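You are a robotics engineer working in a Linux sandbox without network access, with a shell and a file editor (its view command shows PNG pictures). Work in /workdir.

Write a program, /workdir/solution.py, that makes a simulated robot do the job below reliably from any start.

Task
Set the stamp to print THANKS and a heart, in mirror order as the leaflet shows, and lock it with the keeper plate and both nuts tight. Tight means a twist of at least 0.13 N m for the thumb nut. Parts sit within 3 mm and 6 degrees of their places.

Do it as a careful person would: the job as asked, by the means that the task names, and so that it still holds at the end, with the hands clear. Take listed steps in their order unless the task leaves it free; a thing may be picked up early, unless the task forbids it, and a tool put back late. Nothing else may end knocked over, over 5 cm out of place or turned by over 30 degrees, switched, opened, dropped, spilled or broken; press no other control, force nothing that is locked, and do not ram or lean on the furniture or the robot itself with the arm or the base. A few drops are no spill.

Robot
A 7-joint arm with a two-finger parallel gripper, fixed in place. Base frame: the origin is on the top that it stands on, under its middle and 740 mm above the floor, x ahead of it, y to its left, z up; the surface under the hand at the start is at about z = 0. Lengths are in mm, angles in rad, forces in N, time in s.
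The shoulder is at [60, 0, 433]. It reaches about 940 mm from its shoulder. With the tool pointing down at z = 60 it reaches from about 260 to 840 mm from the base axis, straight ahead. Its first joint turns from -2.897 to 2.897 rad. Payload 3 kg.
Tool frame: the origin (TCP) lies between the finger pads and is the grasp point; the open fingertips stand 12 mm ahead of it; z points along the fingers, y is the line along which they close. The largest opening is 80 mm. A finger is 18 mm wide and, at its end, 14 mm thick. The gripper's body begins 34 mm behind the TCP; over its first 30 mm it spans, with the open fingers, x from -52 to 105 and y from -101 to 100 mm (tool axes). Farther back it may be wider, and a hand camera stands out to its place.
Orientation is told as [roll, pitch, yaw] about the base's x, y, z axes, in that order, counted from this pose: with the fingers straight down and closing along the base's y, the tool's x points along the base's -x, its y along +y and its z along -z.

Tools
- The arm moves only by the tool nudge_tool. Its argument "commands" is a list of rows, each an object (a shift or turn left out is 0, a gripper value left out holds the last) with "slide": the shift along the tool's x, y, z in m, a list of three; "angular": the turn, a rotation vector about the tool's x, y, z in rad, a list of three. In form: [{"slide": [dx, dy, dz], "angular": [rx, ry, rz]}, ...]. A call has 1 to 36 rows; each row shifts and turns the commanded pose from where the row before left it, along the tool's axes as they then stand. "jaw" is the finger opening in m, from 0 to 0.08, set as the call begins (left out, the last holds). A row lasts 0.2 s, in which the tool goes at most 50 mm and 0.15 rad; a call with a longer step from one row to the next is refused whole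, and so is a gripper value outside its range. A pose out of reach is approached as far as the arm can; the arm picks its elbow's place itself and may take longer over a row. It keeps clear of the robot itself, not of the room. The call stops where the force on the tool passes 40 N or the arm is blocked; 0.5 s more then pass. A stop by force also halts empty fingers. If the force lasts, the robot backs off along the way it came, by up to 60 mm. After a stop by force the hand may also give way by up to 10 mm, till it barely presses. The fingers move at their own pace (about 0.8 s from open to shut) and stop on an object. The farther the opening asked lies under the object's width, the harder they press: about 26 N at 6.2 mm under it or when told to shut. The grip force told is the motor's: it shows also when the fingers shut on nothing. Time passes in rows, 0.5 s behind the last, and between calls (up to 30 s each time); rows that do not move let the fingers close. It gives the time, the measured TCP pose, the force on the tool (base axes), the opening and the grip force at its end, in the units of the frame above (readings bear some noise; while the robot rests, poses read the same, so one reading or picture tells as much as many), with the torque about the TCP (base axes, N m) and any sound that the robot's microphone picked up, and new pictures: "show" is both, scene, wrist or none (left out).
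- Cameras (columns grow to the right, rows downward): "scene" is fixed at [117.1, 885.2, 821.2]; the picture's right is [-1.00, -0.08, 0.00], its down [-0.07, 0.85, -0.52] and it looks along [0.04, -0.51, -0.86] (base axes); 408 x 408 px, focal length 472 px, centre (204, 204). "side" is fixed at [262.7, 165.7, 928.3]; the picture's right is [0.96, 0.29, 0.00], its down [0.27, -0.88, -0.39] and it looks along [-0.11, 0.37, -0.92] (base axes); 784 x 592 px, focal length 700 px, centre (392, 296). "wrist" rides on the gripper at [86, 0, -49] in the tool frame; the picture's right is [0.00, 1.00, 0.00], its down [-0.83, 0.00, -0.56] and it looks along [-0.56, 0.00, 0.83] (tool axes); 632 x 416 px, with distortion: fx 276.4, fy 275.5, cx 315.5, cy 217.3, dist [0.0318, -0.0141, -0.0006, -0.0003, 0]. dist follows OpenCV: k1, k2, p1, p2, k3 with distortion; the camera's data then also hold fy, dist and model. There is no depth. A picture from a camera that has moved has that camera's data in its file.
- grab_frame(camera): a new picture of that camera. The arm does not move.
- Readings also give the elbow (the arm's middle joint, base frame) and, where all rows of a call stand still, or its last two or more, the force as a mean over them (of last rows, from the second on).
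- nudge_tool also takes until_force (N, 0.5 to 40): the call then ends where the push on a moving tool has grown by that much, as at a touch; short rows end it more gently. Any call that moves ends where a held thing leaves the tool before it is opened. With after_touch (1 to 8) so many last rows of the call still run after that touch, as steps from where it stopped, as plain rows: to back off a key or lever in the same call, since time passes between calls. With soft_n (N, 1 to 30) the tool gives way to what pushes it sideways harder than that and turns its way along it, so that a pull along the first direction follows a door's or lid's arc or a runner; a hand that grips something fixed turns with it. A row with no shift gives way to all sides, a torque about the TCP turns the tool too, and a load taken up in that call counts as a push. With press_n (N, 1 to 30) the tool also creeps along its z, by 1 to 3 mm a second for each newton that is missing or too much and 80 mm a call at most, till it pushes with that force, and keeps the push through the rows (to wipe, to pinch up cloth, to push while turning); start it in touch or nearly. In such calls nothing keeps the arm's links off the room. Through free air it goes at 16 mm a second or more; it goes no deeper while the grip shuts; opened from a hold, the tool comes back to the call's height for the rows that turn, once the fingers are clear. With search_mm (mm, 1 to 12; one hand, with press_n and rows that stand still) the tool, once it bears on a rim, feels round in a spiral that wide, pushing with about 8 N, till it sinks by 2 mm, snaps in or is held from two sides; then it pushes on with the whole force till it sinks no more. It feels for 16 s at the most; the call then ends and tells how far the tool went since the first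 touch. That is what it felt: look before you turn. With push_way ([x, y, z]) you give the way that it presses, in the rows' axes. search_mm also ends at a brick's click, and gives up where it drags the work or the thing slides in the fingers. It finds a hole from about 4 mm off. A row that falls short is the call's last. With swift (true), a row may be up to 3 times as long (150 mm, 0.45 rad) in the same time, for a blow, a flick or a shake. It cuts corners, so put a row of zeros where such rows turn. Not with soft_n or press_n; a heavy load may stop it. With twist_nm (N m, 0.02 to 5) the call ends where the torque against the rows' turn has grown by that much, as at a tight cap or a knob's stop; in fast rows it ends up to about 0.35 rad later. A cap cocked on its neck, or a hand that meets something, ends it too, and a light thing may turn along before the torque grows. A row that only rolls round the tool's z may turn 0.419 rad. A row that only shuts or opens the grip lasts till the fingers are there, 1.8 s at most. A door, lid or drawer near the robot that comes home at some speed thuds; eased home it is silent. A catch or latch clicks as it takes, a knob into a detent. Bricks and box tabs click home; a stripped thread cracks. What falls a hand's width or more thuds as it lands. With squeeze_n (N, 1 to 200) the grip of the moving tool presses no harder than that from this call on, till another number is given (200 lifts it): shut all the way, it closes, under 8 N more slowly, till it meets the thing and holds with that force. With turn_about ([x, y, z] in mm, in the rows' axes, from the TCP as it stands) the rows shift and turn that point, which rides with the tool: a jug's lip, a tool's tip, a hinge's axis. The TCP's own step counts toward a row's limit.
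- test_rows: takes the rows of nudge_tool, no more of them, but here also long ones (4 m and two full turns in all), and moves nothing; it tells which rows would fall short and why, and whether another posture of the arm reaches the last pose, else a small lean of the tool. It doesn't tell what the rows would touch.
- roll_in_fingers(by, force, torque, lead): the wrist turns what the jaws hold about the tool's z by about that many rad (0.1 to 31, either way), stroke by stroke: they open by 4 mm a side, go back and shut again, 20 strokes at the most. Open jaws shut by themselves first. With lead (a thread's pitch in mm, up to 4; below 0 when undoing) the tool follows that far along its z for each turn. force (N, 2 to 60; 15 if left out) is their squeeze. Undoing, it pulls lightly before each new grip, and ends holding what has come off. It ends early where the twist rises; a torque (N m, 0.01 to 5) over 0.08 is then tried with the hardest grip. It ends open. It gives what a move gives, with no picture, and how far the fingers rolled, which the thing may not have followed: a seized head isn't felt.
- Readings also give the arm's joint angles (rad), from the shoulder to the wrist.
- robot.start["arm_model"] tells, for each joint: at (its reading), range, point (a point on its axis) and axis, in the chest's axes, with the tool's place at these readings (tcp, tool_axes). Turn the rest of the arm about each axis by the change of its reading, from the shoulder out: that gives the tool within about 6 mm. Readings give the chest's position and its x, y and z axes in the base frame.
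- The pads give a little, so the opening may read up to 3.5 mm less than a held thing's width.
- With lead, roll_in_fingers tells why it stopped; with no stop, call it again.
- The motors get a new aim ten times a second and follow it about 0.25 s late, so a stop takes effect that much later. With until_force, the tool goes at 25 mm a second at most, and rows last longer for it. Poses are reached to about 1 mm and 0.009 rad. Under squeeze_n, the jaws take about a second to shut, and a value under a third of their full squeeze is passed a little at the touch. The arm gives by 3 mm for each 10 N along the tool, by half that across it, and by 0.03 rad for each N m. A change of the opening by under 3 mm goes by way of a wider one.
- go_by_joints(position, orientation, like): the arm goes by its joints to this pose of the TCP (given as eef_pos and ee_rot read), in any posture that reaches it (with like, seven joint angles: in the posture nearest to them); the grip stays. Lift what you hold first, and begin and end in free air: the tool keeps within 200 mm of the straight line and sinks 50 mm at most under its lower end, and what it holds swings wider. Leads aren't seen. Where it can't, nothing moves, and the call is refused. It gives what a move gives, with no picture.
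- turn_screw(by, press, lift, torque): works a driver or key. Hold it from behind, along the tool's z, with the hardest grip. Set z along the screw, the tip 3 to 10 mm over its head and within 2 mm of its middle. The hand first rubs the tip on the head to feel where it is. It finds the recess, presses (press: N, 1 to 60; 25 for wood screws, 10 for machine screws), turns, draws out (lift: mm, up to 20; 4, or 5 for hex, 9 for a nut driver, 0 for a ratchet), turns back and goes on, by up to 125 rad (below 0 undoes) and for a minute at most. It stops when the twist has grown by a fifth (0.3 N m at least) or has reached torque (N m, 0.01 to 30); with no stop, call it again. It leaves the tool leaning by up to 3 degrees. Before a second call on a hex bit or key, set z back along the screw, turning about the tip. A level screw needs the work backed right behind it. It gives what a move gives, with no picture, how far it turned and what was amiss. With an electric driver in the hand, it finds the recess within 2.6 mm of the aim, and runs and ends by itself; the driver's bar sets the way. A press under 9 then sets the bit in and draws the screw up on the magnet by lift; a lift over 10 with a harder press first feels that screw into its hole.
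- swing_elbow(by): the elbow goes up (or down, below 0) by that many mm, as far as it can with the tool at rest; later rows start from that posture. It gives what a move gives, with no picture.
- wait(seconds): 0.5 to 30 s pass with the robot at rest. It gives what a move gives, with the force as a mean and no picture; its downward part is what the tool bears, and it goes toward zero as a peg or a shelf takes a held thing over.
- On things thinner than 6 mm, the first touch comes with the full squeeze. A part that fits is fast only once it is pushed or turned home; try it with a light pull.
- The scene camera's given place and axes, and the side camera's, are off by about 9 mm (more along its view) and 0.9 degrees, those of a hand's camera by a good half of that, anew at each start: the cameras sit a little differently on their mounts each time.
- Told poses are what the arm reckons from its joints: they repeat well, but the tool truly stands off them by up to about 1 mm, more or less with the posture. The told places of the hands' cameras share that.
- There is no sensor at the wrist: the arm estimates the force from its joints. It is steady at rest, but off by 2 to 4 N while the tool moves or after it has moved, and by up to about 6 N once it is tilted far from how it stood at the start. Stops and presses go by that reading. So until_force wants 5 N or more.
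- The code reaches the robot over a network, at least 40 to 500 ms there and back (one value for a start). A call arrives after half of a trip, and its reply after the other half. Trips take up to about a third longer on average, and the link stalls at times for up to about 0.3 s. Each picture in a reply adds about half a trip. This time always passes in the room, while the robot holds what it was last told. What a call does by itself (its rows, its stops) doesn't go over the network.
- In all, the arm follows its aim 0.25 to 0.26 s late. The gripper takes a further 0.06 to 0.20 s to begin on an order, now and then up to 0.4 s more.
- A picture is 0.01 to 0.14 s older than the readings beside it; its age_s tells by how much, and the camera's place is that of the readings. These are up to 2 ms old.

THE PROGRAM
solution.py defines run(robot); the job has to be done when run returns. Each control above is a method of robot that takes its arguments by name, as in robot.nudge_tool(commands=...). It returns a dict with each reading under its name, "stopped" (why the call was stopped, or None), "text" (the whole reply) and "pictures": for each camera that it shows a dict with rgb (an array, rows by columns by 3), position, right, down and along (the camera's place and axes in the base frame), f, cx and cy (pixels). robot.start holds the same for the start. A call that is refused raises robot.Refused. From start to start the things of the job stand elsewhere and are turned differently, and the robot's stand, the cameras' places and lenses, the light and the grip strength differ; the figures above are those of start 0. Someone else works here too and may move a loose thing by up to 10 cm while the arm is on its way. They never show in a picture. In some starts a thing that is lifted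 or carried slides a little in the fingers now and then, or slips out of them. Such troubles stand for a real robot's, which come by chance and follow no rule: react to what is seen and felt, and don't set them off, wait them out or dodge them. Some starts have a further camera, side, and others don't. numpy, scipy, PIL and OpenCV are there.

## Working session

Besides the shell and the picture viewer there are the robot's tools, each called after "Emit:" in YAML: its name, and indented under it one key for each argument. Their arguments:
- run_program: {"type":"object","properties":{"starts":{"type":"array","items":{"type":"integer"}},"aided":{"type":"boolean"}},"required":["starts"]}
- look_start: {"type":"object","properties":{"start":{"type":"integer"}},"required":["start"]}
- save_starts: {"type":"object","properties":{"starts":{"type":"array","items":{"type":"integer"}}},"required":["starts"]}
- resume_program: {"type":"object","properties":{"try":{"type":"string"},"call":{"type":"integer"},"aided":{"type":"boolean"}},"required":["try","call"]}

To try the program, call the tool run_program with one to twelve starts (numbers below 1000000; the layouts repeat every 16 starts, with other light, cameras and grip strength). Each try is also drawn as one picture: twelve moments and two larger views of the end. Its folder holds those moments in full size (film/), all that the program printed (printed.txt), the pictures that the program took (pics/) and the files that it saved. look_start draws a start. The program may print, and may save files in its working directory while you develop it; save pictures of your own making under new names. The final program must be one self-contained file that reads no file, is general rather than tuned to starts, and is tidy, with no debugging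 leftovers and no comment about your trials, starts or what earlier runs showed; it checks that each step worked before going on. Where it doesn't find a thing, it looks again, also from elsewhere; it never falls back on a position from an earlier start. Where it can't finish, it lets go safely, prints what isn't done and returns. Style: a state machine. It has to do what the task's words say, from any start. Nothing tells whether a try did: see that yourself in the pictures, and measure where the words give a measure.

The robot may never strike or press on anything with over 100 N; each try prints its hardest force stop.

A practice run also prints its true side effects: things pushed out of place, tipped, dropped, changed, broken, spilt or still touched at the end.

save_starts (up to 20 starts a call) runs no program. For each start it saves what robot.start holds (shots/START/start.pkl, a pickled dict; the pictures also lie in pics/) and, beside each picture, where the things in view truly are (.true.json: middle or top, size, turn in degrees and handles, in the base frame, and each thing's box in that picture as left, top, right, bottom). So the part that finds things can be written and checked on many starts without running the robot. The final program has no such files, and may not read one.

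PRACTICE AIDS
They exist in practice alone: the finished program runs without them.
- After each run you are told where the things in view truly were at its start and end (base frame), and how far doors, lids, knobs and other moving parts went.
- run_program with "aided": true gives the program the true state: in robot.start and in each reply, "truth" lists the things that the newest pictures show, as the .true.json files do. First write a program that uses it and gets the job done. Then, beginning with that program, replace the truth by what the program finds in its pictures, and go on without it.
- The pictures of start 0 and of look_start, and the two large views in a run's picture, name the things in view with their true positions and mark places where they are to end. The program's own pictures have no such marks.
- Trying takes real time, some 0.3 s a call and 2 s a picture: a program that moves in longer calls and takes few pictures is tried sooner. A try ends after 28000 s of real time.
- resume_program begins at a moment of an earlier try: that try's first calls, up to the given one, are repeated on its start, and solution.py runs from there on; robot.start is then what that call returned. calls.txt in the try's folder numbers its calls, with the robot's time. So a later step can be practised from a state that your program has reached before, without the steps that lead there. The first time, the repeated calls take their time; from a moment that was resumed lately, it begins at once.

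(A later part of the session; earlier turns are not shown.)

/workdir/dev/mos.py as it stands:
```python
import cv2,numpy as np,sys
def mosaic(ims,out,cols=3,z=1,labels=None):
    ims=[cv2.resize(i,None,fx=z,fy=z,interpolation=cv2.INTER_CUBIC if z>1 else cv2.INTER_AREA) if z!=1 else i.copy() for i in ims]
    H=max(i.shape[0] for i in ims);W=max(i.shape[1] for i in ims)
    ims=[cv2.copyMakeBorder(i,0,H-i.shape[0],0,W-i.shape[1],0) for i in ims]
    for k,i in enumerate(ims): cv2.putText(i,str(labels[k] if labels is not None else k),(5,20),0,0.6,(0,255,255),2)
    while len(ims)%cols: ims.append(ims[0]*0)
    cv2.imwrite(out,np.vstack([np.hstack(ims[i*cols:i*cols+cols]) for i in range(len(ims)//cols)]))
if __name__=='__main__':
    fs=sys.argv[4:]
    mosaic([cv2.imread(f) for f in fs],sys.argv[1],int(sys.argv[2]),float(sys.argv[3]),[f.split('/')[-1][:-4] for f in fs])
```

View /workdir/pics/a.png

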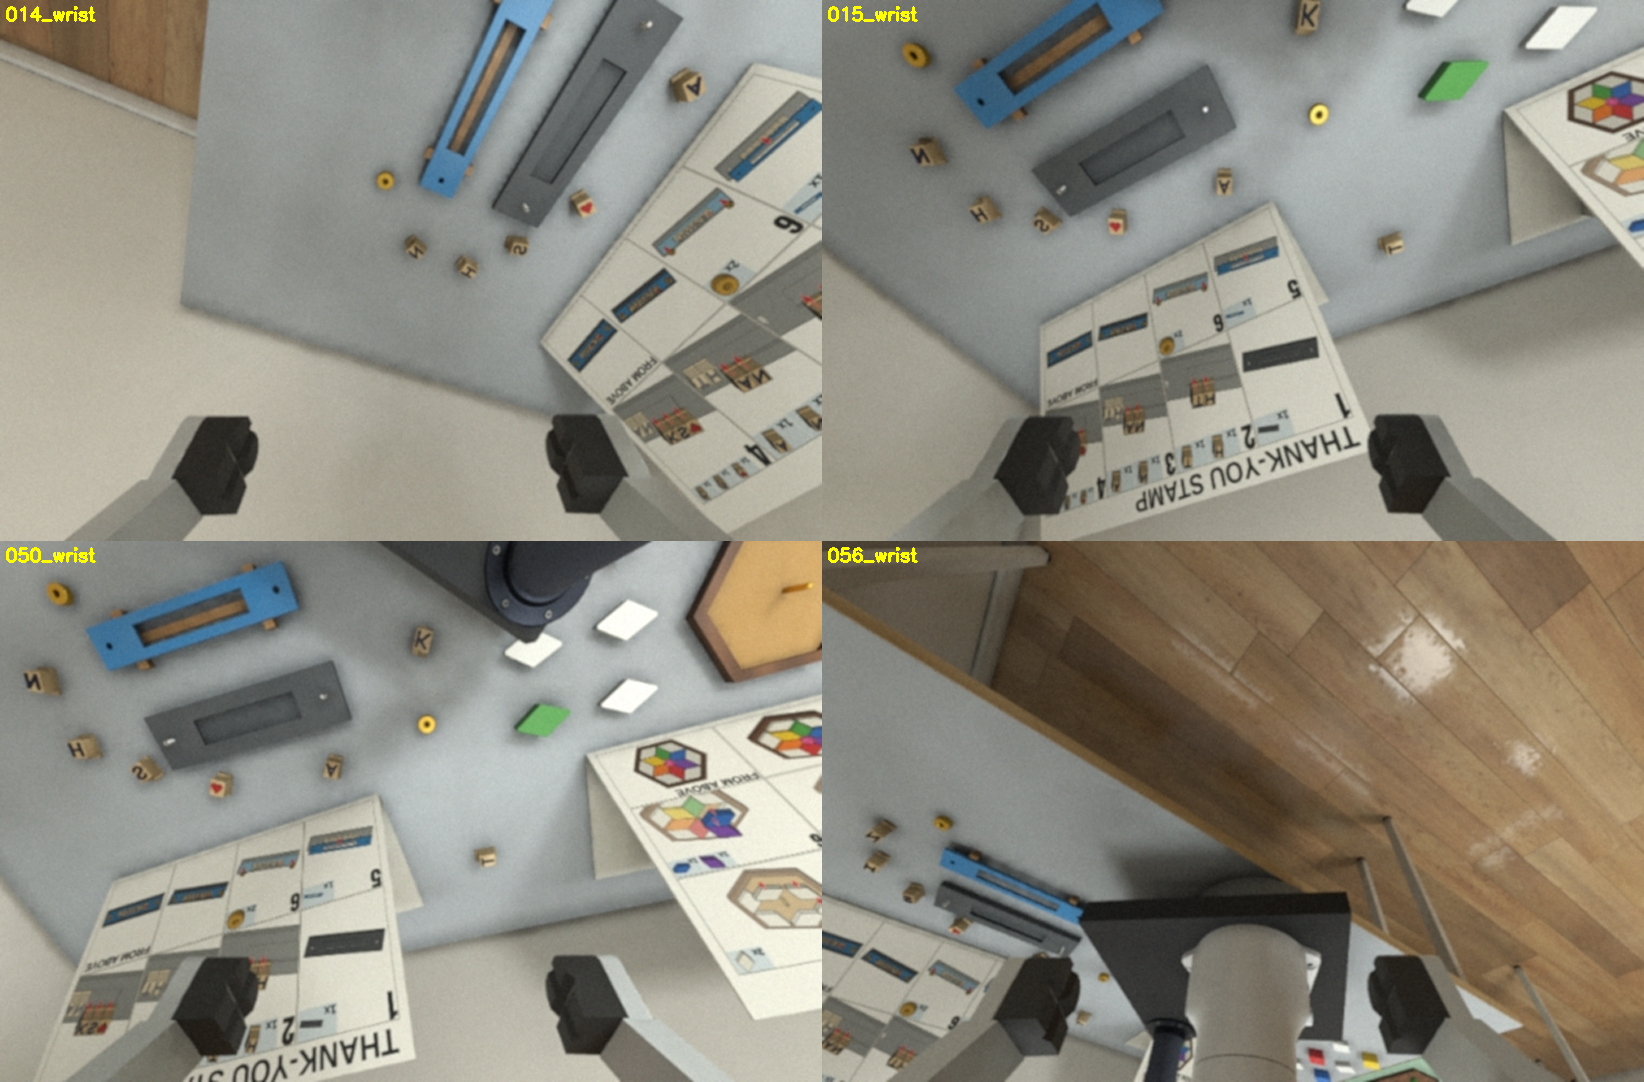

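```bash
cd /workdir; cat > dev/exp_base.py <<'E'
import numpy as np, pickle, json
from scipy.spatial.transform import Rotation as Rot
R0=np.diag([-1.,1.,-1.])
def Rof(rpy): return Rot.from_euler('xyz',rpy).as_matrix()@R0
LOG=[]
STD={'text','clock','eef_pos','ee_rot','ft_force','wrist_torque','grip_width','grip_force','joint angles','elbow','chest position','chest axes','pictures','truth',"joints allow a turn about the tool's z of"}
class A:
    def __init__(s,robot):
        s.r=robot; s.st=robot.start; LOG.append(s.st); s.sync()
    def sync(s):
        s.p=np.array(s.st['eef_pos'],float); s.R=Rof(s.st['ee_rot'])
    def rows(s,way,step=45,ang=.14):
        rows=[];pc=s.p;Rc=s.R.copy()
        for p,R in way:
            p=np.array(p,float); rv=Rot.from_matrix(Rc.T@R).as_rotvec()
            n=int(max(1,np.ceil(np.linalg.norm(p-pc)/step),np.ceil(np.linalg.norm(rv)/ang)))
            for i in range(n):
                rows.append({'slide':list(Rc.T@(p-pc)/n/1000),'angular':list(rv/n)})
                Rc=Rc@Rot.from_rotvec(rv/n).as_matrix()
            pc=p
        return rows
    def rep(s,tag):
        t=s.st
        if t.get('pictures'): LOG.append(t); tag=f'[{len(LOG)-1}] {tag}'
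        print(tag,t['clock'],t['eef_pos'],t['ee_rot'],'F',t['ft_force'],t['wrist_torque'],'w',t['grip_width'],t['grip_force'],{k:v for k,v in t.items() if k not in STD and v})
    def go(s,p,R=None,step=45,still=1,**kw):
        R=s.R if R is None else R
        rows=s.rows([(p,R)],step)+[{'slide':[0,0,0]}]*still
        s.st=s.r.nudge_tool(commands=rows,**kw); s.p=np.array(p,float); s.R=R
        s.rep(f'go {s.p.round(1)} {kw}')
        if s.st['stopped'] or any('out of reach' in k for k in s.st): s.sync()
        return s.st
    def z(s,z,**kw): return s.go([*s.p[:2],z],**kw)
    def grip(s,w,**kw):
        s.st=s.r.nudge_tool(commands=[{'slide':[0,0,0]}],jaw=w/1000,**kw); s.rep(f'grip {w} {kw}')
    def call(s,name,**kw):
        s.st=getattr(s.r,name)(**kw); s.rep(f'{name} {kw}'); print('     q',s.st['joint angles']); s.sync()
    def test(s,way,tag):
        try: r=s.r.test_rows(commands=s.rows(way,1000,.8)); print(tag,r['text'])
        except s.r.Refused as e: print(tag,'refused',e)
def yawR(a,pitch=0): return Rot.from_euler('z',a).as_matrix()@Rot.from_euler('y',pitch).as_matrix()@R0
def run(robot):
    try: main(robot)
    finally: pickle.dump(LOG,open('log.pkl','wb'))
E
cat dev/exp_base.py - > solution.py <<'E'
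def main(robot):
    a=A(robot)
    f=np.array([506.34,245.19]); fy=0.0794; ex=np.array([np.cos(fy),np.sin(fy)]); ey=np.array([-ex[1],ex[0]])
    for k,(b,by,sq) in enumerate([((443.5,75),30.3,15),((790.4,169.6),39.6,200),((346.4,289),77.8,8)]):
        R=yawR(np.radians(by))
        a.go([*b,80],R,jaw=0.04)
        a.z(50,show='wrist'); a.z(21); a.grip(0,squeeze_n=sq); a.go(a.p,show='wrist',still=2)
        a.z(60,show='wrist')
        s=f+ex*(55.3-18.2*k-1.5)
        a.go([*s,70],yawR(fy),show='wrist')
        a.z(39,show='wrist')
        a.z(30,until_force=6,step=3,still=0)
        a.go([*(a.p[:2]+ex*5),a.p[2]],until_force=6,step=1,still=0,show='wrist')
        a.go([*(a.p[:2]-ex*.5),a.p[2]])
        a.z(22,until_force=6,step=3,still=0,show='wrist')
        a.z(a.p[2]+1)
        a.grip(32); a.z(70,show='wrist')
    k=np.array([489.92,153.79])
    a.go([*k,70],yawR(0),jaw=.06,show='wrist')
    a.z(24.5); a.grip(0,squeeze_n=200); a.go(a.p,show='wrist',still=2)
    a.z(70,show='wrist')
    a.go([*f,60],yawR(fy),show='wrist')
    a.z(48,show='wrist')
    a.z(20,until_force=8,step=3,still=0,show='wrist')
    a.z(a.p[2]+1)
    a.grip(60); a.z(70,show='wrist')
    n=np.array([681,158.])
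    a.go([*n,60],yawR(fy),jaw=.04,show='wrist')
    a.z(14.5); a.grip(0,squeeze_n=15); a.go(a.p,show='wrist',still=2)
    a.z(70,show='wrist')
    a.go([*(f+100*ex),60],show='wrist')
    a.z(46,show='wrist')
    a.z(36,until_force=6,step=2,still=0,show='wrist')
    a.call('roll_in_fingers',by=3.0,lead=1.0,force=15,torque=0.2)
    a.go(a.p,show='wrist')
    for i in range(4):
        a.call('roll_in_fingers',by=31,lead=1.0,force=15,torque=0.2)
        a.go(a.p,show='wrist')
        print(a.st['text'])
    a.grip(40); a.z(80,show='wrist')
E
```

```text
(no output)
```

Emit:
run_program:
  starts: [13]
  aided: true

```text
start 13: the program ran to its end; ended at 356 s after 76 calls; force stops 0; side effects: none; picture: runs/006_start13/film.png
truly, at the start (base frame, mm): stamp frame middle [506.0, 245.0, 14.0], turned 5.0 degrees; letter t block middle [355.0, 368.0, 13.0], turned 129.0 degrees; letter h block middle [700.0, 309.0, 13.0], turned -146.0 degrees; letter a block middle [444.0, 75.0, 13.0], turned 31.0 degrees; letter n block middle [791.0, 169.0, 13.0], turned 40.0 degrees; letter k block middle [518.0, 344.0, 13.0], turned -123.0 degrees; letter s block middle [614.0, 361.0, 13.0], turned 98.0 degrees; heart block middle [347.0, 289.0, 13.0], turned 78.0 degrees; keeper plate middle [490.0, 154.0, 15.0], turned 0.0 degrees; thumb nut middle [340.0, 240.0, 6.0], turned -133.0 degrees; thumb nut middle [681.0, 158.0, 6.0], turned -42.0 degrees; plate rest middle [490.0, 154.0, 6.0], turned 0.0 degrees
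truly, at the end (base frame, mm): stamp frame middle [506.0, 244.0, 14.0], turned 4.0 degrees; letter t block middle [355.0, 368.0, 13.0], turned 129.0 degrees; letter h block middle [700.0, 309.0, 13.0], turned -146.0 degrees; letter a block middle [363.0, 89.0, 13.0], turned 24.0 degrees; letter n block middle [546.0, 246.0, 22.0], turned 4.0 degrees; letter k block middle [518.0, 344.0, 13.0], turned -123.0 degrees; letter s block middle [614.0, 361.0, 13.0], turned 98.0 degrees; heart block middle [433.0, 271.0, 26.0], turned 36.0 degrees; keeper plate middle [507.0, 242.0, 24.0], turned 6.0 degrees; thumb nut middle [340.0, 240.0, 6.0], turned -133.0 degrees; thumb nut middle [606.0, 251.0, 26.0], turned -178.0 degrees; plate rest middle [490.0, 153.0, 6.0], turned 0.0 degrees; leaflet middle [436.0, 521.0, 133.0], turned 2.0 degrees
0.1
joint angles: [0.342, 0.888, 0.08, 1.871, -0.157, 0.403, 0.052]
elbow: [338.0, 106.1, 569.0]
joints allow a turn about the tool's z of: [2.793, -4.189]
chest position: [0.2, -0.1, 433.1]
chest axes: [[1.0, 0.0, 0.0], [0.0, 1.0, 0.0], [0.0, 0.0, 1.0]]
roll_in_fingers {'by': 31, 'lead': 1.0, 'force': 15, 'torque': 0.2} 290.8 [604.9, 251.6, 36.8] [-0.016, -0.011, -1.993] F [-0.7, -1.7, 0.6] [0.32, -0.13, -0.01] w 31.9 0.1 {'mean force': [-0.56, -1.82, 0.3], 'fingers rolled': 15.027, 'strokes': 7}
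     q [0.801, 0.935, -0.337, 1.845, 0.627, 0.487, 2.018]
[41] go [604.9 251.6  36.8] {'show': 'wrist'} 291.9 [604.9, 251.6, 36.8] [-0.016, -0.011, -1.993] F [-0.8, -1.9, 0.9] [0.34, -0.2, -0.01] w 31.9 0.1 {'mean force': [-0.68, -1.69, 0.57]}
clock: 291.9
eef_pos: [604.9, 251.6, 36.8]
ee_rot: [-0.016, -0.011, -1.993]
ft_force: [-0.8, -1.9, 0.9]
mean force: [-0.68, -1.69, 0.57]
wrist_torque: [0.34, -0.2, -0.01]
grip_width: 31.9
grip_force: 0.1
joint angles: [0.801, 0.935, -0.339, 1.845, 0.627, 0.487, 2.018]
elbow: [289.1, 196.9, 558.1]
joints allow a turn about the tool's z of: [0.175, -6.283]
chest position: [0.2, -0.1, 433.1]
chest axes: [[1.0, 0.0, 0.0], [0.0, 1.0, 0.0], [0.0, 0.0, 1.0]]
roll_in_fingers {'by': 31, 'lead': 1.0, 'force': 15, 'torque': 0.2} 352.4 [606.5, 250.6, 37.4] [0.026, 0.002, 1.976] F [0.5, -0.4, -0.2] [0.17, 0.01, 0.04] w 31.5 0.1 {'stopped': 'the twist at the wrist rose to the torque asked for', 'mean force': [0.49, -0.16, -0.13], 'fingers rolled': 8.517, 'strokes': 7}
     q [0.079, 0.932, 0.323, 1.841, -0.585, 0.492, -1.166]
[42] go [606.5 250.6  37.4] {'show': 'wrist'} 353.5 [606.5, 250.5, 37.4] [0.026, 0.002, 1.976] F [0.5, -0.5, -0.3] [0.17, 0.02, 0.09] w 31.5 0.2 {'mean force': [0.54, -0.35, -0.26]}
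clock: 353.5
eef_pos: [606.5, 250.5, 37.4]
ee_rot: [0.026, 0.002, 1.976]
ft_force: [0.5, -0.5, -0.3]
mean force: [0.54, -0.35, -0.26]
wrist_torque: [0.17, 0.02, 0.09]
grip_width: 31.5
grip_force: 0.2
joint angles: [0.079, 0.932, 0.323, 1.841, -0.585, 0.492, -1.166]
elbow: [357.0, 49.0, 558.9]
joints allow a turn about the tool's z of: [4.189, -2.793]
chest position: [0.2, -0.1, 433.1]
chest axes: [[1.0, 0.0, 0.0], [0.0, 1.0, 0.0], [0.0, 0.0, 1.0]]
grip 40 {} 354.7 [606.5, 250.5, 37.4] [0.026, 0.004, 1.976] F [0.6, -0.5, -0.2] [0.16, 0.04, 0.08] w 39.5 0.0 {'mean force': [0.37, -0.48, -0.14]}
[43] go [606.5 250.6  80. ] {'show': 'wrist'} 355.8 [606.7, 250.4, 79.8] [0.024, 0.003, 1.976] F [0.7, -0.6, -0.2] [0.13, 0.03, 0.11] w 39.5 0.0 {}
```

```bash
cd /workdir; grep -E '^(\[|go|grip |roll|     q)' runs/006_start13/printed.txt | sed -e "s/'show': 'wrist'//; s/'mean force': \[[^]]*\]//; s/{, /{/; s/, }/}/; s/ {}//g" | cut -c1-250 | head -76; cat > dev/showlog.py <<'E'
import sys,pickle; sys.path.insert(0,'dev')
from mos import mosaic
L=pickle.load(open(sys.argv[1],'rb')); idx=[int(x) for x in sys.argv[2].split(',')]
mosaic([L[i]['pictures']['wrist']['rgb'][100:,130:510,::-1] for i in idx],'pics/a.png',5,1,idx)
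E
python3 dev/showlog.py runs/006_start13/log.pkl 1,2,3,4,5,6,7,8,10,11,13,14,15,16,18,19,20,21,22,24
```

```text
go [443.5  75.   80. ] {'jaw': 0.04} 2.2 [443.6, 75.4, 79.8] [0.002, 0.004, 0.526] F [-0.5, -1.6, 0.2] [0.33, -0.08, 0.11] w 39.9 0.0
[1] go [443.5  75.   50. ] 3.3 [443.5, 75.2, 50.0] [0.001, 0.003, 0.524] F [-0.2, -0.3, -0.4] [0.14, -0.02, 0.13] w 39.9 0.2
go [443.5  75.   21. ] 4.5 [443.4, 75.2, 21.0] [0.002, 0.003, 0.525] F [0.8, -2.4, 0.1] [0.36, -0.04, 0.12] w 39.9 0.0
grip 0 {'squeeze_n': 15} 6.6 [443.6, 75.2, 21.0] [0.002, 0.003, 0.527] F [1.1, -2.9, -0.7] [0.44, 0.03, 0.03] w 0.0 14.5
[2] go [443.5  75.   21. ] 7.9 [443.6, 75.2, 21.0] [0.002, 0.003, 0.527] F [1.0, -2.8, -0.8] [0.42, 0.0, 0.05] w 0.0 14.0
[3] go [443.5  75.   60. ] 9.1 [443.6, 74.6, 60.1] [0.002, 0.003, 0.527] F [-0.8, -0.1, 0.4] [0.27, -0.01, -0.01] w 0.0 14.0
[4] go [560.  249.5  70. ] 11.2 [560.1, 249.9, 70.4] [0.002, 0.004, 0.084] F [-1.1, -1.0, -0.2] [0.19, -0.07, 0.03] w 0.0 14.3
[5] go [560.  249.5  39. ] 12.4 [560.2, 249.9, 39.1] [0.002, 0.004, 0.084] F [-0.8, -1.2, 0.3] [0.31, -0.2, 0.06] w 0.0 13.8
go [560.  249.5  30. ] {'until_force': 6} 13.8 [559.7, 249.8, 30.2] [0.002, 0.004, 0.084] F [-0.7, -1.3, 0.7] [0.21, -0.1, 0.13] w 0.0 14.3
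[6] go [565.  249.9  30. ] {'until_force': 6} 15.8 [564.9, 249.7, 30.3] [0.003, 0.004, 0.084] F [-0.6, -1.9, -0.5] [0.2, -0.18, 0.08] w 0.0 14.1
go [564.5 249.8  30. ] 16.9 [564.9, 249.7, 30.4] [0.002, 0.002, 0.084] F [-0.1, -1.9, -0.7] [0.2, -0.14, 0.08] w 0.0 14.0
[7] go [564.5 249.8  22. ] {'until_force': 6} 18.4 [564.5, 249.9, 26.1] [0.002, 0.004, 0.084] F [-1.0, -0.6, 0.8] [0.19, -0.17, 0.11] w 0.0 14.4 {'stopped': "stopped in row 3: the force on the tool changed by as much as was asked; the commanded pose 
go [564.5 249.9  27.1] 19.6 [564.4, 249.8, 27.0] [0.002, 0.002, 0.084] F [-0.2, -1.2, 0.6] [0.34, -0.14, 0.03] w 0.0 14.4
grip 32 20.9 [564.4, 249.8, 27.0] [0.002, 0.002, 0.075] F [-0.2, -0.5, 0.4] [0.23, -0.08, 0.04] w 31.9 0.1
[8] go [564.5 249.9  70. ] 21.9 [564.3, 249.7, 70.2] [0.003, 0.002, 0.075] F [1.2, -1.0, -0.4] [0.19, 0.17, -0.05] w 31.9 0.1
go [790.4 169.6  80. ] {'jaw': 0.04} 24.1 [789.5, 168.4, 81.0] [-0.006, 0.0, 0.686] F [-0.2, 0.0, 0.2] [-0.08, -0.01, 0.05] w 39.9 0.1
[9] go [790.4 169.6  50. ] 25.2 [789.6, 168.7, 50.1] [-0.007, 0.0, 0.686] F [0.8, -1.7, 0.1] [0.35, 0.14, 0.0] w 39.9 0.1
go [790.4 169.6  21. ] 26.4 [790.0, 168.7, 21.9] [-0.007, 0.0, 0.686] F [0.7, -2.1, 0.7] [0.38, 0.06, -0.04] w 39.9 0.1
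grip 0 {'squeeze_n': 200} 27.6 [790.1, 168.5, 22.0] [-0.007, 0.0, 0.686] F [1.0, -2.1, 0.8] [0.34, 0.09, -0.07] w 21.7 24.1
[10] go [790.4 169.6  21. ] 28.9 [790.1, 168.5, 22.0] [-0.007, 0.0, 0.686] F [0.7, -2.1, 0.8] [0.35, 0.03, -0.06] w 21.7 24.4
[11] go [790.4 169.6  60. ] 30.1 [789.3, 168.5, 61.3] [-0.007, 0.0, 0.686] F [-1.3, -2.4, -0.2] [0.36, -0.22, 0.13] w 21.7 24.4
[12] go [541.8 248.   70. ] 32.3 [541.4, 248.3, 70.1] [0.001, -0.002, 0.075] F [0.2, -1.0, 1.0] [0.2, -0.09, 0.15] w 21.7 24.2
[13] go [541.8 248.   39. ] 33.5 [541.4, 248.2, 38.5] [-0.001, -0.005, 0.075] F [-0.5, -1.5, 0.6] [0.18, -0.1, 0.06] w 21.7 24.5
go [541.8 248.   30. ] {'until_force': 6} 34.9 [541.3, 247.9, 30.2] [-0.002, -0.005, 0.077] F [1.4, -1.3, 2.8] [0.12, 0.09, 0.17] w 21.7 23.8
[14] go [546.8 248.4  30. ] {'until_force': 6} 36.8 [546.2, 248.0, 30.2] [-0.002, -0.005, 0.077] F [0.2, -0.5, 0.3] [0.15, 0.09, 0.06] w 21.7 24.1
go [546.3 248.4  30. ] 38.0 [546.1, 248.0, 30.2] [-0.004, -0.005, 0.077] F [0.3, -0.6, -0.1] [0.13, 0.11, 0.09] w 21.7 23.7
[15] go [546.3 248.4  22. ] {'until_force': 6} 39.1 [546.3, 248.1, 30.2] [-0.002, -0.005, 0.077] F [1.0, -1.1, 1.6] [0.22, 0.13, 0.02] w 21.7 23.4 {'stopped': "stopped in row 2: the force on the tool changed by as much as was asked; the commanded pos
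go [546.3 248.1  31.2] 40.3 [545.2, 248.2, 31.1] [-0.004, -0.005, 0.077] F [1.5, -1.1, -0.1] [0.22, 0.19, 0.01] w 21.7 23.7
grip 32 41.6 [545.2, 248.2, 31.0] [-0.004, -0.005, 0.077] F [1.3, -1.1, 0.2] [0.22, 0.16, 0.04] w 32.7 0.1
[16] go [546.3 248.1  70. ] 42.8 [545.8, 248.0, 70.1] [-0.002, -0.005, 0.077] F [0.3, -1.2, 1.2] [0.14, -0.07, 0.04] w 32.7 0.3
go [346.4 289.   80. ] {'jaw': 0.04} 45.8 [345.8, 289.8, 80.4] [0.003, 0.003, 1.358] F [0.0, -0.2, 0.8] [0.08, -0.01, 0.07] w 40.7 0.1
[17] go [346.4 289.   50. ] 46.9 [345.7, 289.1, 50.0] [0.005, 0.003, 1.356] F [-0.1, -0.8, 0.5] [0.18, -0.11, 0.19] w 40.7 0.1
go [346.4 289.   21. ] 48.1 [346.0, 289.0, 21.1] [0.005, 0.003, 1.356] F [1.4, -0.5, 1.5] [0.18, 0.15, 0.07] w 40.7 0.2
grip 0 {'squeeze_n': 8} 50.4 [346.1, 289.0, 21.1] [0.003, 0.003, 1.358] F [1.5, -0.6, 1.1] [0.22, 0.16, 0.07] w 21.7 7.4
[18] go [346.4 289.   21. ] 51.8 [346.1, 289.0, 21.1] [0.003, 0.003, 1.358] F [1.5, -0.8, 1.2] [0.2, 0.17, 0.08] w 21.7 7.4
[19] go [346.4 289.   60. ] 53.0 [346.1, 289.0, 60.5] [0.0, 0.0, 1.356] F [-0.3, -0.9, -0.2] [0.2, -0.1, -0.03] w 21.7 7.1
[20] go [523.7 246.6  70. ] 55.9 [516.0, 248.1, 69.4] [0.002, 0.006, 0.125] F [0.0, -2.3, 0.0] [0.42, 0.07, 0.07] w 9.9 0.0 {'stopped': 'stopped in row 11: the held thing left the tool; the commanded pose is now the measured one', 'stopped in row 11'
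[21] go [516.  248.1  39. ] 57.1 [515.6, 248.5, 39.0] [0.002, 0.007, 0.127] F [-0.4, -1.4, 0.7] [0.28, -0.1, 0.03] w 0.0 16.5
go [516.  248.1  30. ] {'until_force': 6} 58.5 [515.9, 248.4, 29.6] [0.0, 0.007, 0.127] F [0.3, -0.8, -0.1] [0.28, 0.08, 0.05] w 0.0 16.5
[22] go [521.  248.5  30. ] {'until_force': 6} 60.4 [520.5, 249.4, 29.7] [0.0, 0.007, 0.127] F [0.2, -1.3, 0.4] [0.22, -0.03, 0.16] w 0.0 16.9
go [520.5 248.5  30. ] 61.6 [520.5, 249.2, 29.8] [0.002, 0.007, 0.127] F [0.8, -1.4, 0.5] [0.23, 0.04, 0.1] w 0.0 16.6
[23] go [520.5 248.5  22. ] {'until_force': 6} 63.0 [520.8, 249.1, 26.1] [0.002, 0.007, 0.127] F [0.5, -0.1, 0.9] [0.14, 0.02, 0.13] w 0.0 17.0 {'stopped': "stopped in row 3: the force on the tool changed by as much as was asked; the commanded pose n
go [520.8 249.1  27.1] 64.2 [519.9, 249.4, 27.1] [0.0, 0.007, 0.127] F [-0.1, 0.0, 0.9] [0.18, -0.06, 0.08] w 0.0 17.4
grip 32 65.5 [519.9, 249.4, 27.1] [0.002, 0.007, 0.127] F [-0.2, -0.1, 0.8] [0.2, -0.06, 0.07] w 31.9 0.0
[24] go [520.8 249.1  70. ] 66.6 [519.5, 249.1, 70.2] [0.002, 0.007, 0.127] F [-0.3, -0.8, -0.1] [0.25, -0.04, -0.04] w 31.9 0.0
[25] go [489.9 153.8  70. ] {'jaw': 0.06} 68.2 [488.8, 153.2, 70.1] [0.0, -0.002, -0.002] F [-1.5, -1.0, -1.7] [0.25, -0.11, 0.09] w 60.0 0.1
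go [489.9 153.8  24.5] 69.5 [488.5, 153.7, 24.8] [-0.002, -0.002, 0.0] F [0.1, -1.3, 0.0] [0.1, 0.15, 0.02] w 60.0 0.0
grip 0 {'squeeze_n': 200} 71.3 [488.5, 153.7, 24.8] [0.0, -0.002, 0.0] F [0.4, -1.2, 0.1] [0.11, 0.11, 0.03] w 43.3 23.5
[26] go [489.9 153.8  24.5] 72.6 [488.5, 153.7, 24.8] [0.0, -0.002, 0.0] F [0.2, -1.4, 0.1] [0.11, 0.14, 0.07] w 43.3 24.1
[27] go [489.9 153.8  70. ] 74.0 [488.8, 153.2, 69.6] [0.0, -0.002, 0.0] F [-0.5, -0.5, -1.1] [0.15, -0.02, -0.01] w 43.3 24.5
[28] go [506.3 245.2  60. ] 75.6 [505.2, 245.4, 59.9] [0.001, -0.002, 0.075] F [0.5, -1.5, -1.1] [0.24, 0.03, 0.0] w 43.3 24.5
[29] go [506.3 245.2  48. ] 77.0 [505.9, 245.3, 48.5] [0.004, 0.002, 0.075] F [0.6, -0.5, 1.0] [0.14, 0.05, 0.09] w 43.3 24.0
[30] go [506.3 245.2  20. ] {'until_force': 8} 78.7 [505.5, 245.3, 42.7] [0.002, 0.0, 0.075] F [0.1, 0.3, 1.4] [0.18, 0.09, 0.07] w 43.3 23.6 {'stopped': "stopped in row 5: the force on the tool changed by as much as was asked; the commanded pose now
go [505.5 245.3  43.7] 79.9 [505.6, 245.2, 43.4] [0.002, -0.002, 0.075] F [-0.3, -0.2, -1.1] [0.15, -0.05, -0.01] w 43.3 24.1
grip 60 81.2 [505.7, 245.2, 43.4] [0.002, -0.002, 0.075] F [-0.3, -0.3, -0.6] [0.21, -0.06, 0.02] w 60.4 0.1
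[31] go [505.5 245.3  70. ] 82.3 [504.9, 245.1, 69.6] [0.002, -0.002, 0.075] F [-1.6, -0.1, -0.6] [0.15, -0.07, 0.14] w 60.4 0.1
[32] go [681. 158.  60.] {'jaw': 0.04} 84.3 [681.7, 157.7, 60.3] [-0.003, 0.0, 0.082] F [0.7, -0.8, 1.5] [0.19, 0.2, -0.05] w 40.3 0.1
go [681.  158.   14.5] 85.7 [681.3, 157.8, 15.0] [-0.003, -0.002, 0.082] F [0.0, -1.2, -0.1] [0.23, 0.05, 0.08] w 40.3 0.1
grip 0 {'squeeze_n': 15} 87.4 [681.4, 157.8, 15.1] [-0.003, -0.002, 0.082] F [0.3, -1.4, 0.0] [0.25, 0.07, 0.09] w 21.3 14.4
[33] go [681.  158.   14.5] 88.7 [681.4, 157.8, 15.1] [-0.003, -0.002, 0.082] F [0.5, -1.3, -0.1] [0.26, 0.08, 0.05] w 21.3 14.2
[34] go [681. 158.  70.] 90.0 [680.9, 158.6, 70.4] [-0.003, -0.002, 0.082] F [-1.1, -0.1, 0.5] [0.16, 0.01, -0.09] w 21.3 13.6
[35] go [606.  253.1  60. ] 91.6 [605.7, 253.2, 60.4] [-0.003, -0.002, 0.082] F [1.0, -0.2, -1.9] [0.13, 0.03, -0.05] w 21.3 14.2
[36] go [606.  253.1  46. ] 92.8 [605.8, 253.3, 46.7] [-0.004, -0.003, 0.082] F [-0.3, -1.4, -1.3] [0.24, -0.1, -0.08] w 21.3 14.4
[37] go [606.  253.1  36. ] {'until_force': 6} 94.5 [606.3, 253.1, 40.2] [-0.004, -0.002, 0.082] F [0.6, -0.4, -0.2] [0.12, 0.05, -0.02] w 21.3 14.1 {'stopped': "stopped in row 5: the force on the tool changed by as much as was asked; the commanded p
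roll_in_fingers {'by': 3.0, 'lead': 1.0, 'force': 15, 'torque': 0.2} 110.5 [605.9, 253.0, 39.3] [0.002, -0.003, -0.831] F [-0.3, -2.6, 0.0] [0.33, -0.02, 0.03] w 33.8 0.0 {'fingers rolled': 3.002, 'strokes': 3}
     q [0.496, 0.874, -0.054, 1.89, 0.105, 0.375, 1.196]
[38] go [605.9 253.   39.3] 111.6 [605.9, 253.0, 39.3] [0.002, -0.003, -0.831] F [-0.5, -2.5, -0.4] [0.34, -0.03, 0.04] w 33.8 0.1
roll_in_fingers {'by': 31, 'lead': 1.0, 'force': 15, 'torque': 0.2} 172.5 [606.4, 252.4, 36.4] [-0.005, -0.011, -1.876] F [-1.8, -0.3, -0.3] [0.13, -0.13, -0.02] w 31.9 0.1 {'fingers rolled': 16.755, 'strokes': 6}
     q [0.773, 0.929, -0.307, 1.848, 0.564, 0.463, 1.943]
[39] go [606.4 252.4  36.4] 173.6 [606.4, 252.4, 36.4] [-0.005, -0.011, -1.876] F [-1.4, -0.6, -0.2] [0.2, -0.09, -0.05] w 31.9 0.0
roll_in_fingers {'by': 31, 'lead': 1.0, 'force': 15, 'torque': 0.2} 226.6 [606.3, 252.0, 35.7] [0.002, 0.014, 0.483] F [0.5, -0.9, -0.9] [0.29, 0.06, -0.02] w 31.9 0.0 {'stopped': 'the twist at the wrist rose to the torque asked for', , 'fingers roll
     q [0.342, 0.888, 0.08, 1.871, -0.157, 0.403, 0.052]
[40] go [606.3 252.   35.7] 227.7 [606.3, 252.0, 35.7] [0.002, 0.014, 0.483] F [0.3, -0.8, -0.8] [0.27, 0.08, 0.02] w 31.9 0.1
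roll_in_fingers {'by': 31, 'lead': 1.0, 'force': 15, 'torque': 0.2} 290.8 [604.9, 251.6, 36.8] [-0.016, -0.011, -1.993] F [-0.7, -1.7, 0.6] [0.32, -0.13, -0.01] w 31.9 0.1 {'fingers rolled': 15.027, 'strokes': 7}
     q [0.801, 0.935, -0.337, 1.845, 0.627, 0.487, 2.018]
[41] go [604.9 251.6  36.8] 291.9 [604.9, 251.6, 36.8] [-0.016, -0.011, -1.993] F [-0.8, -1.9, 0.9] [0.34, -0.2, -0.01] w 31.9 0.1
```

View /workdir/pics/a.png

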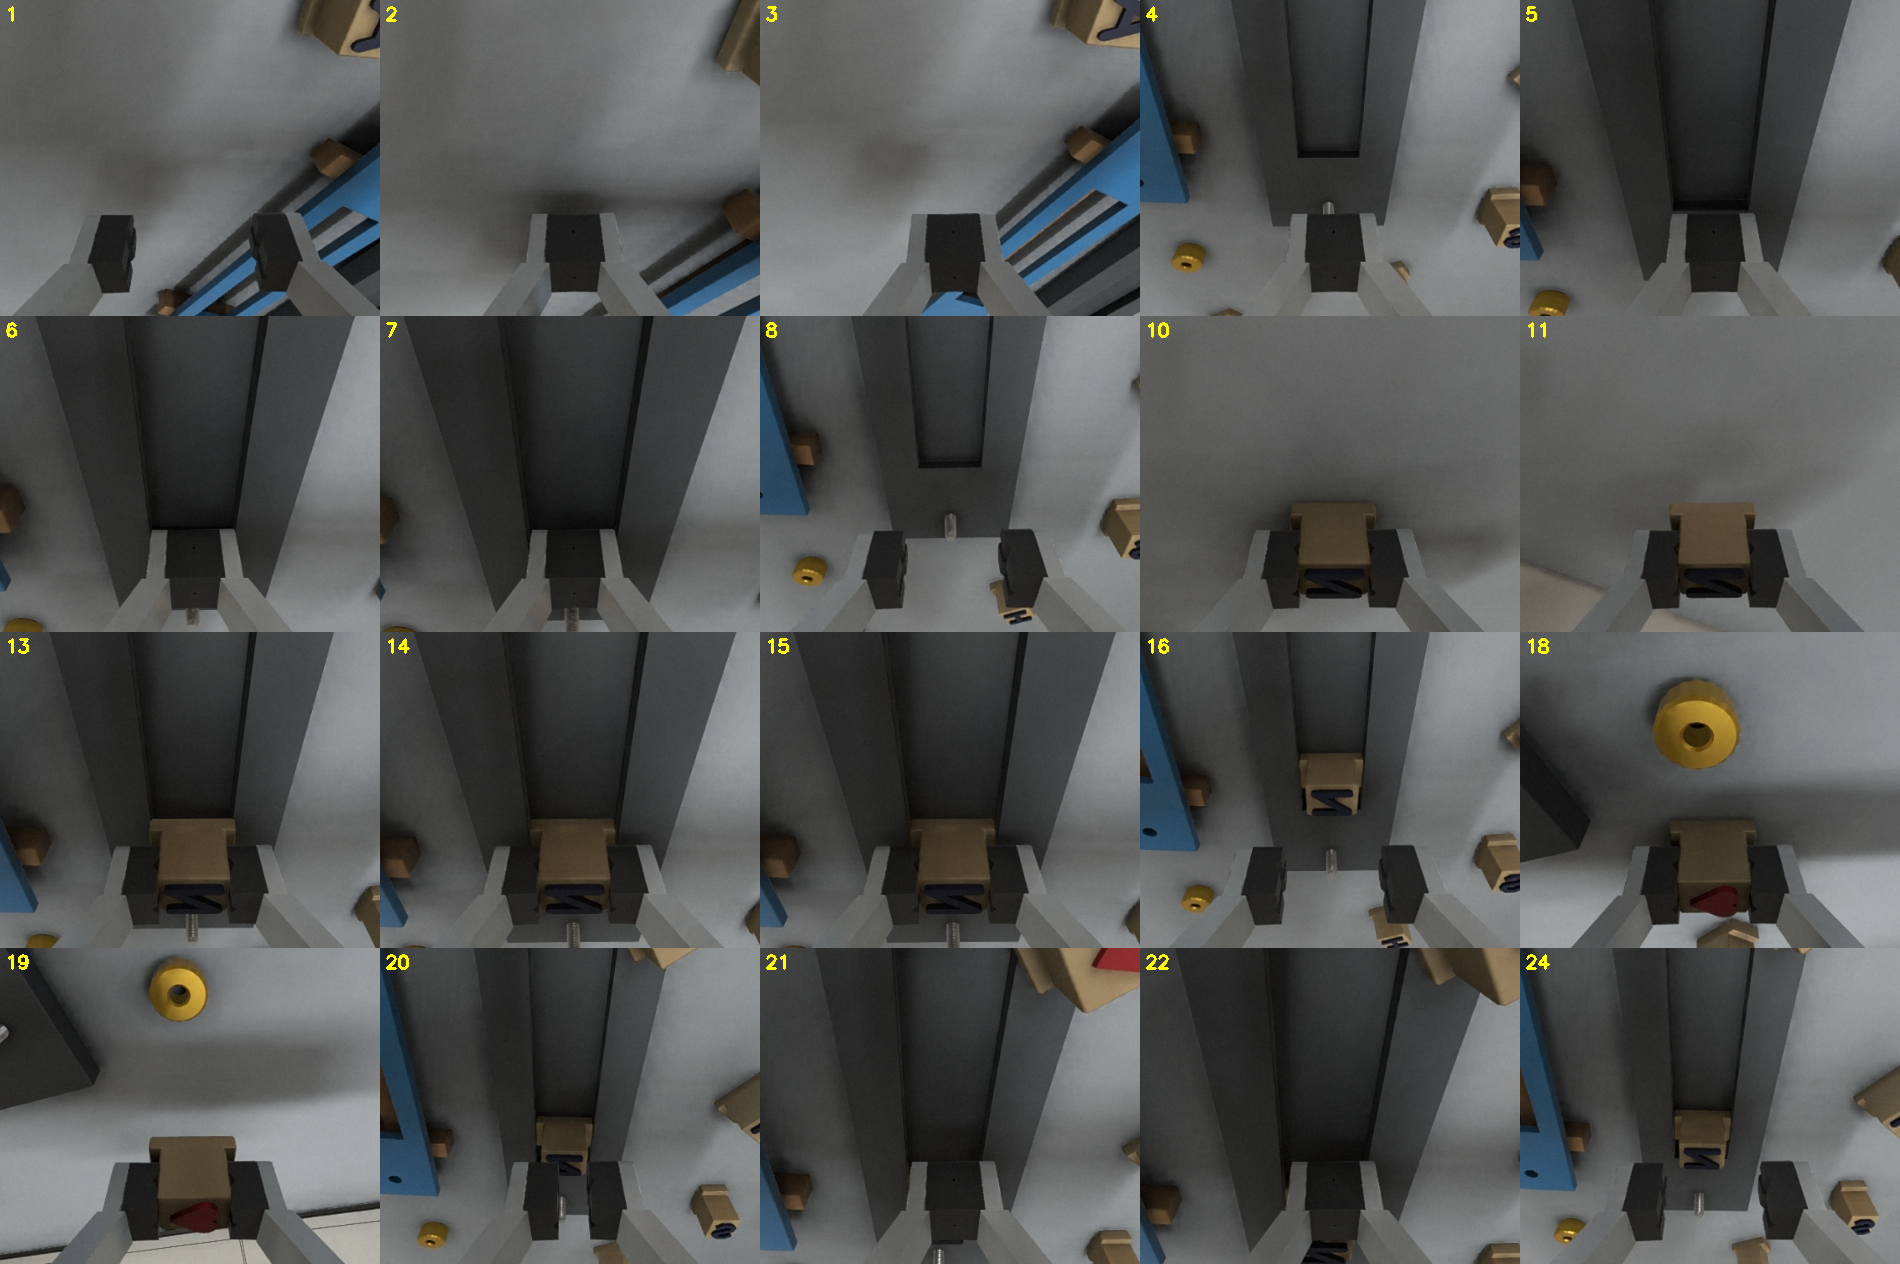

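```bash
cd /workdir; cat dev/exp_base.py - > solution.py <<'E'
def main(robot):
    a=A(robot)
    p=robot.start['pictures']['scene']; c=p['position']-p['along']*p['position'][2]/p['along'][2]
    azc=np.arctan2(c[1],c[0]-60); az0=np.arctan2(a.p[1],a.p[0]-60)
    pol=lambda az,r,z:[60+r*np.cos(az),r*np.sin(az),z]
    a.go([*a.p[:2],400],a.R,jaw=0.0)
    azs=[min(azc+d,1.85) for d in (-.55,0,.55)]
    if az0>azc: azs=azs[::-1]
    for i,az in enumerate(azs):
        if i==0 and abs(az-az0)>.6: a.go(pol((az+az0)/2,450,400),yawR((az+az0)/2,.15))
        for r in ((430,490) if i%2==0 else (490,430)):
            a.go(pol(az,r,400),yawR(az,.3),show='wrist')
E
```

```text
(no output)
```

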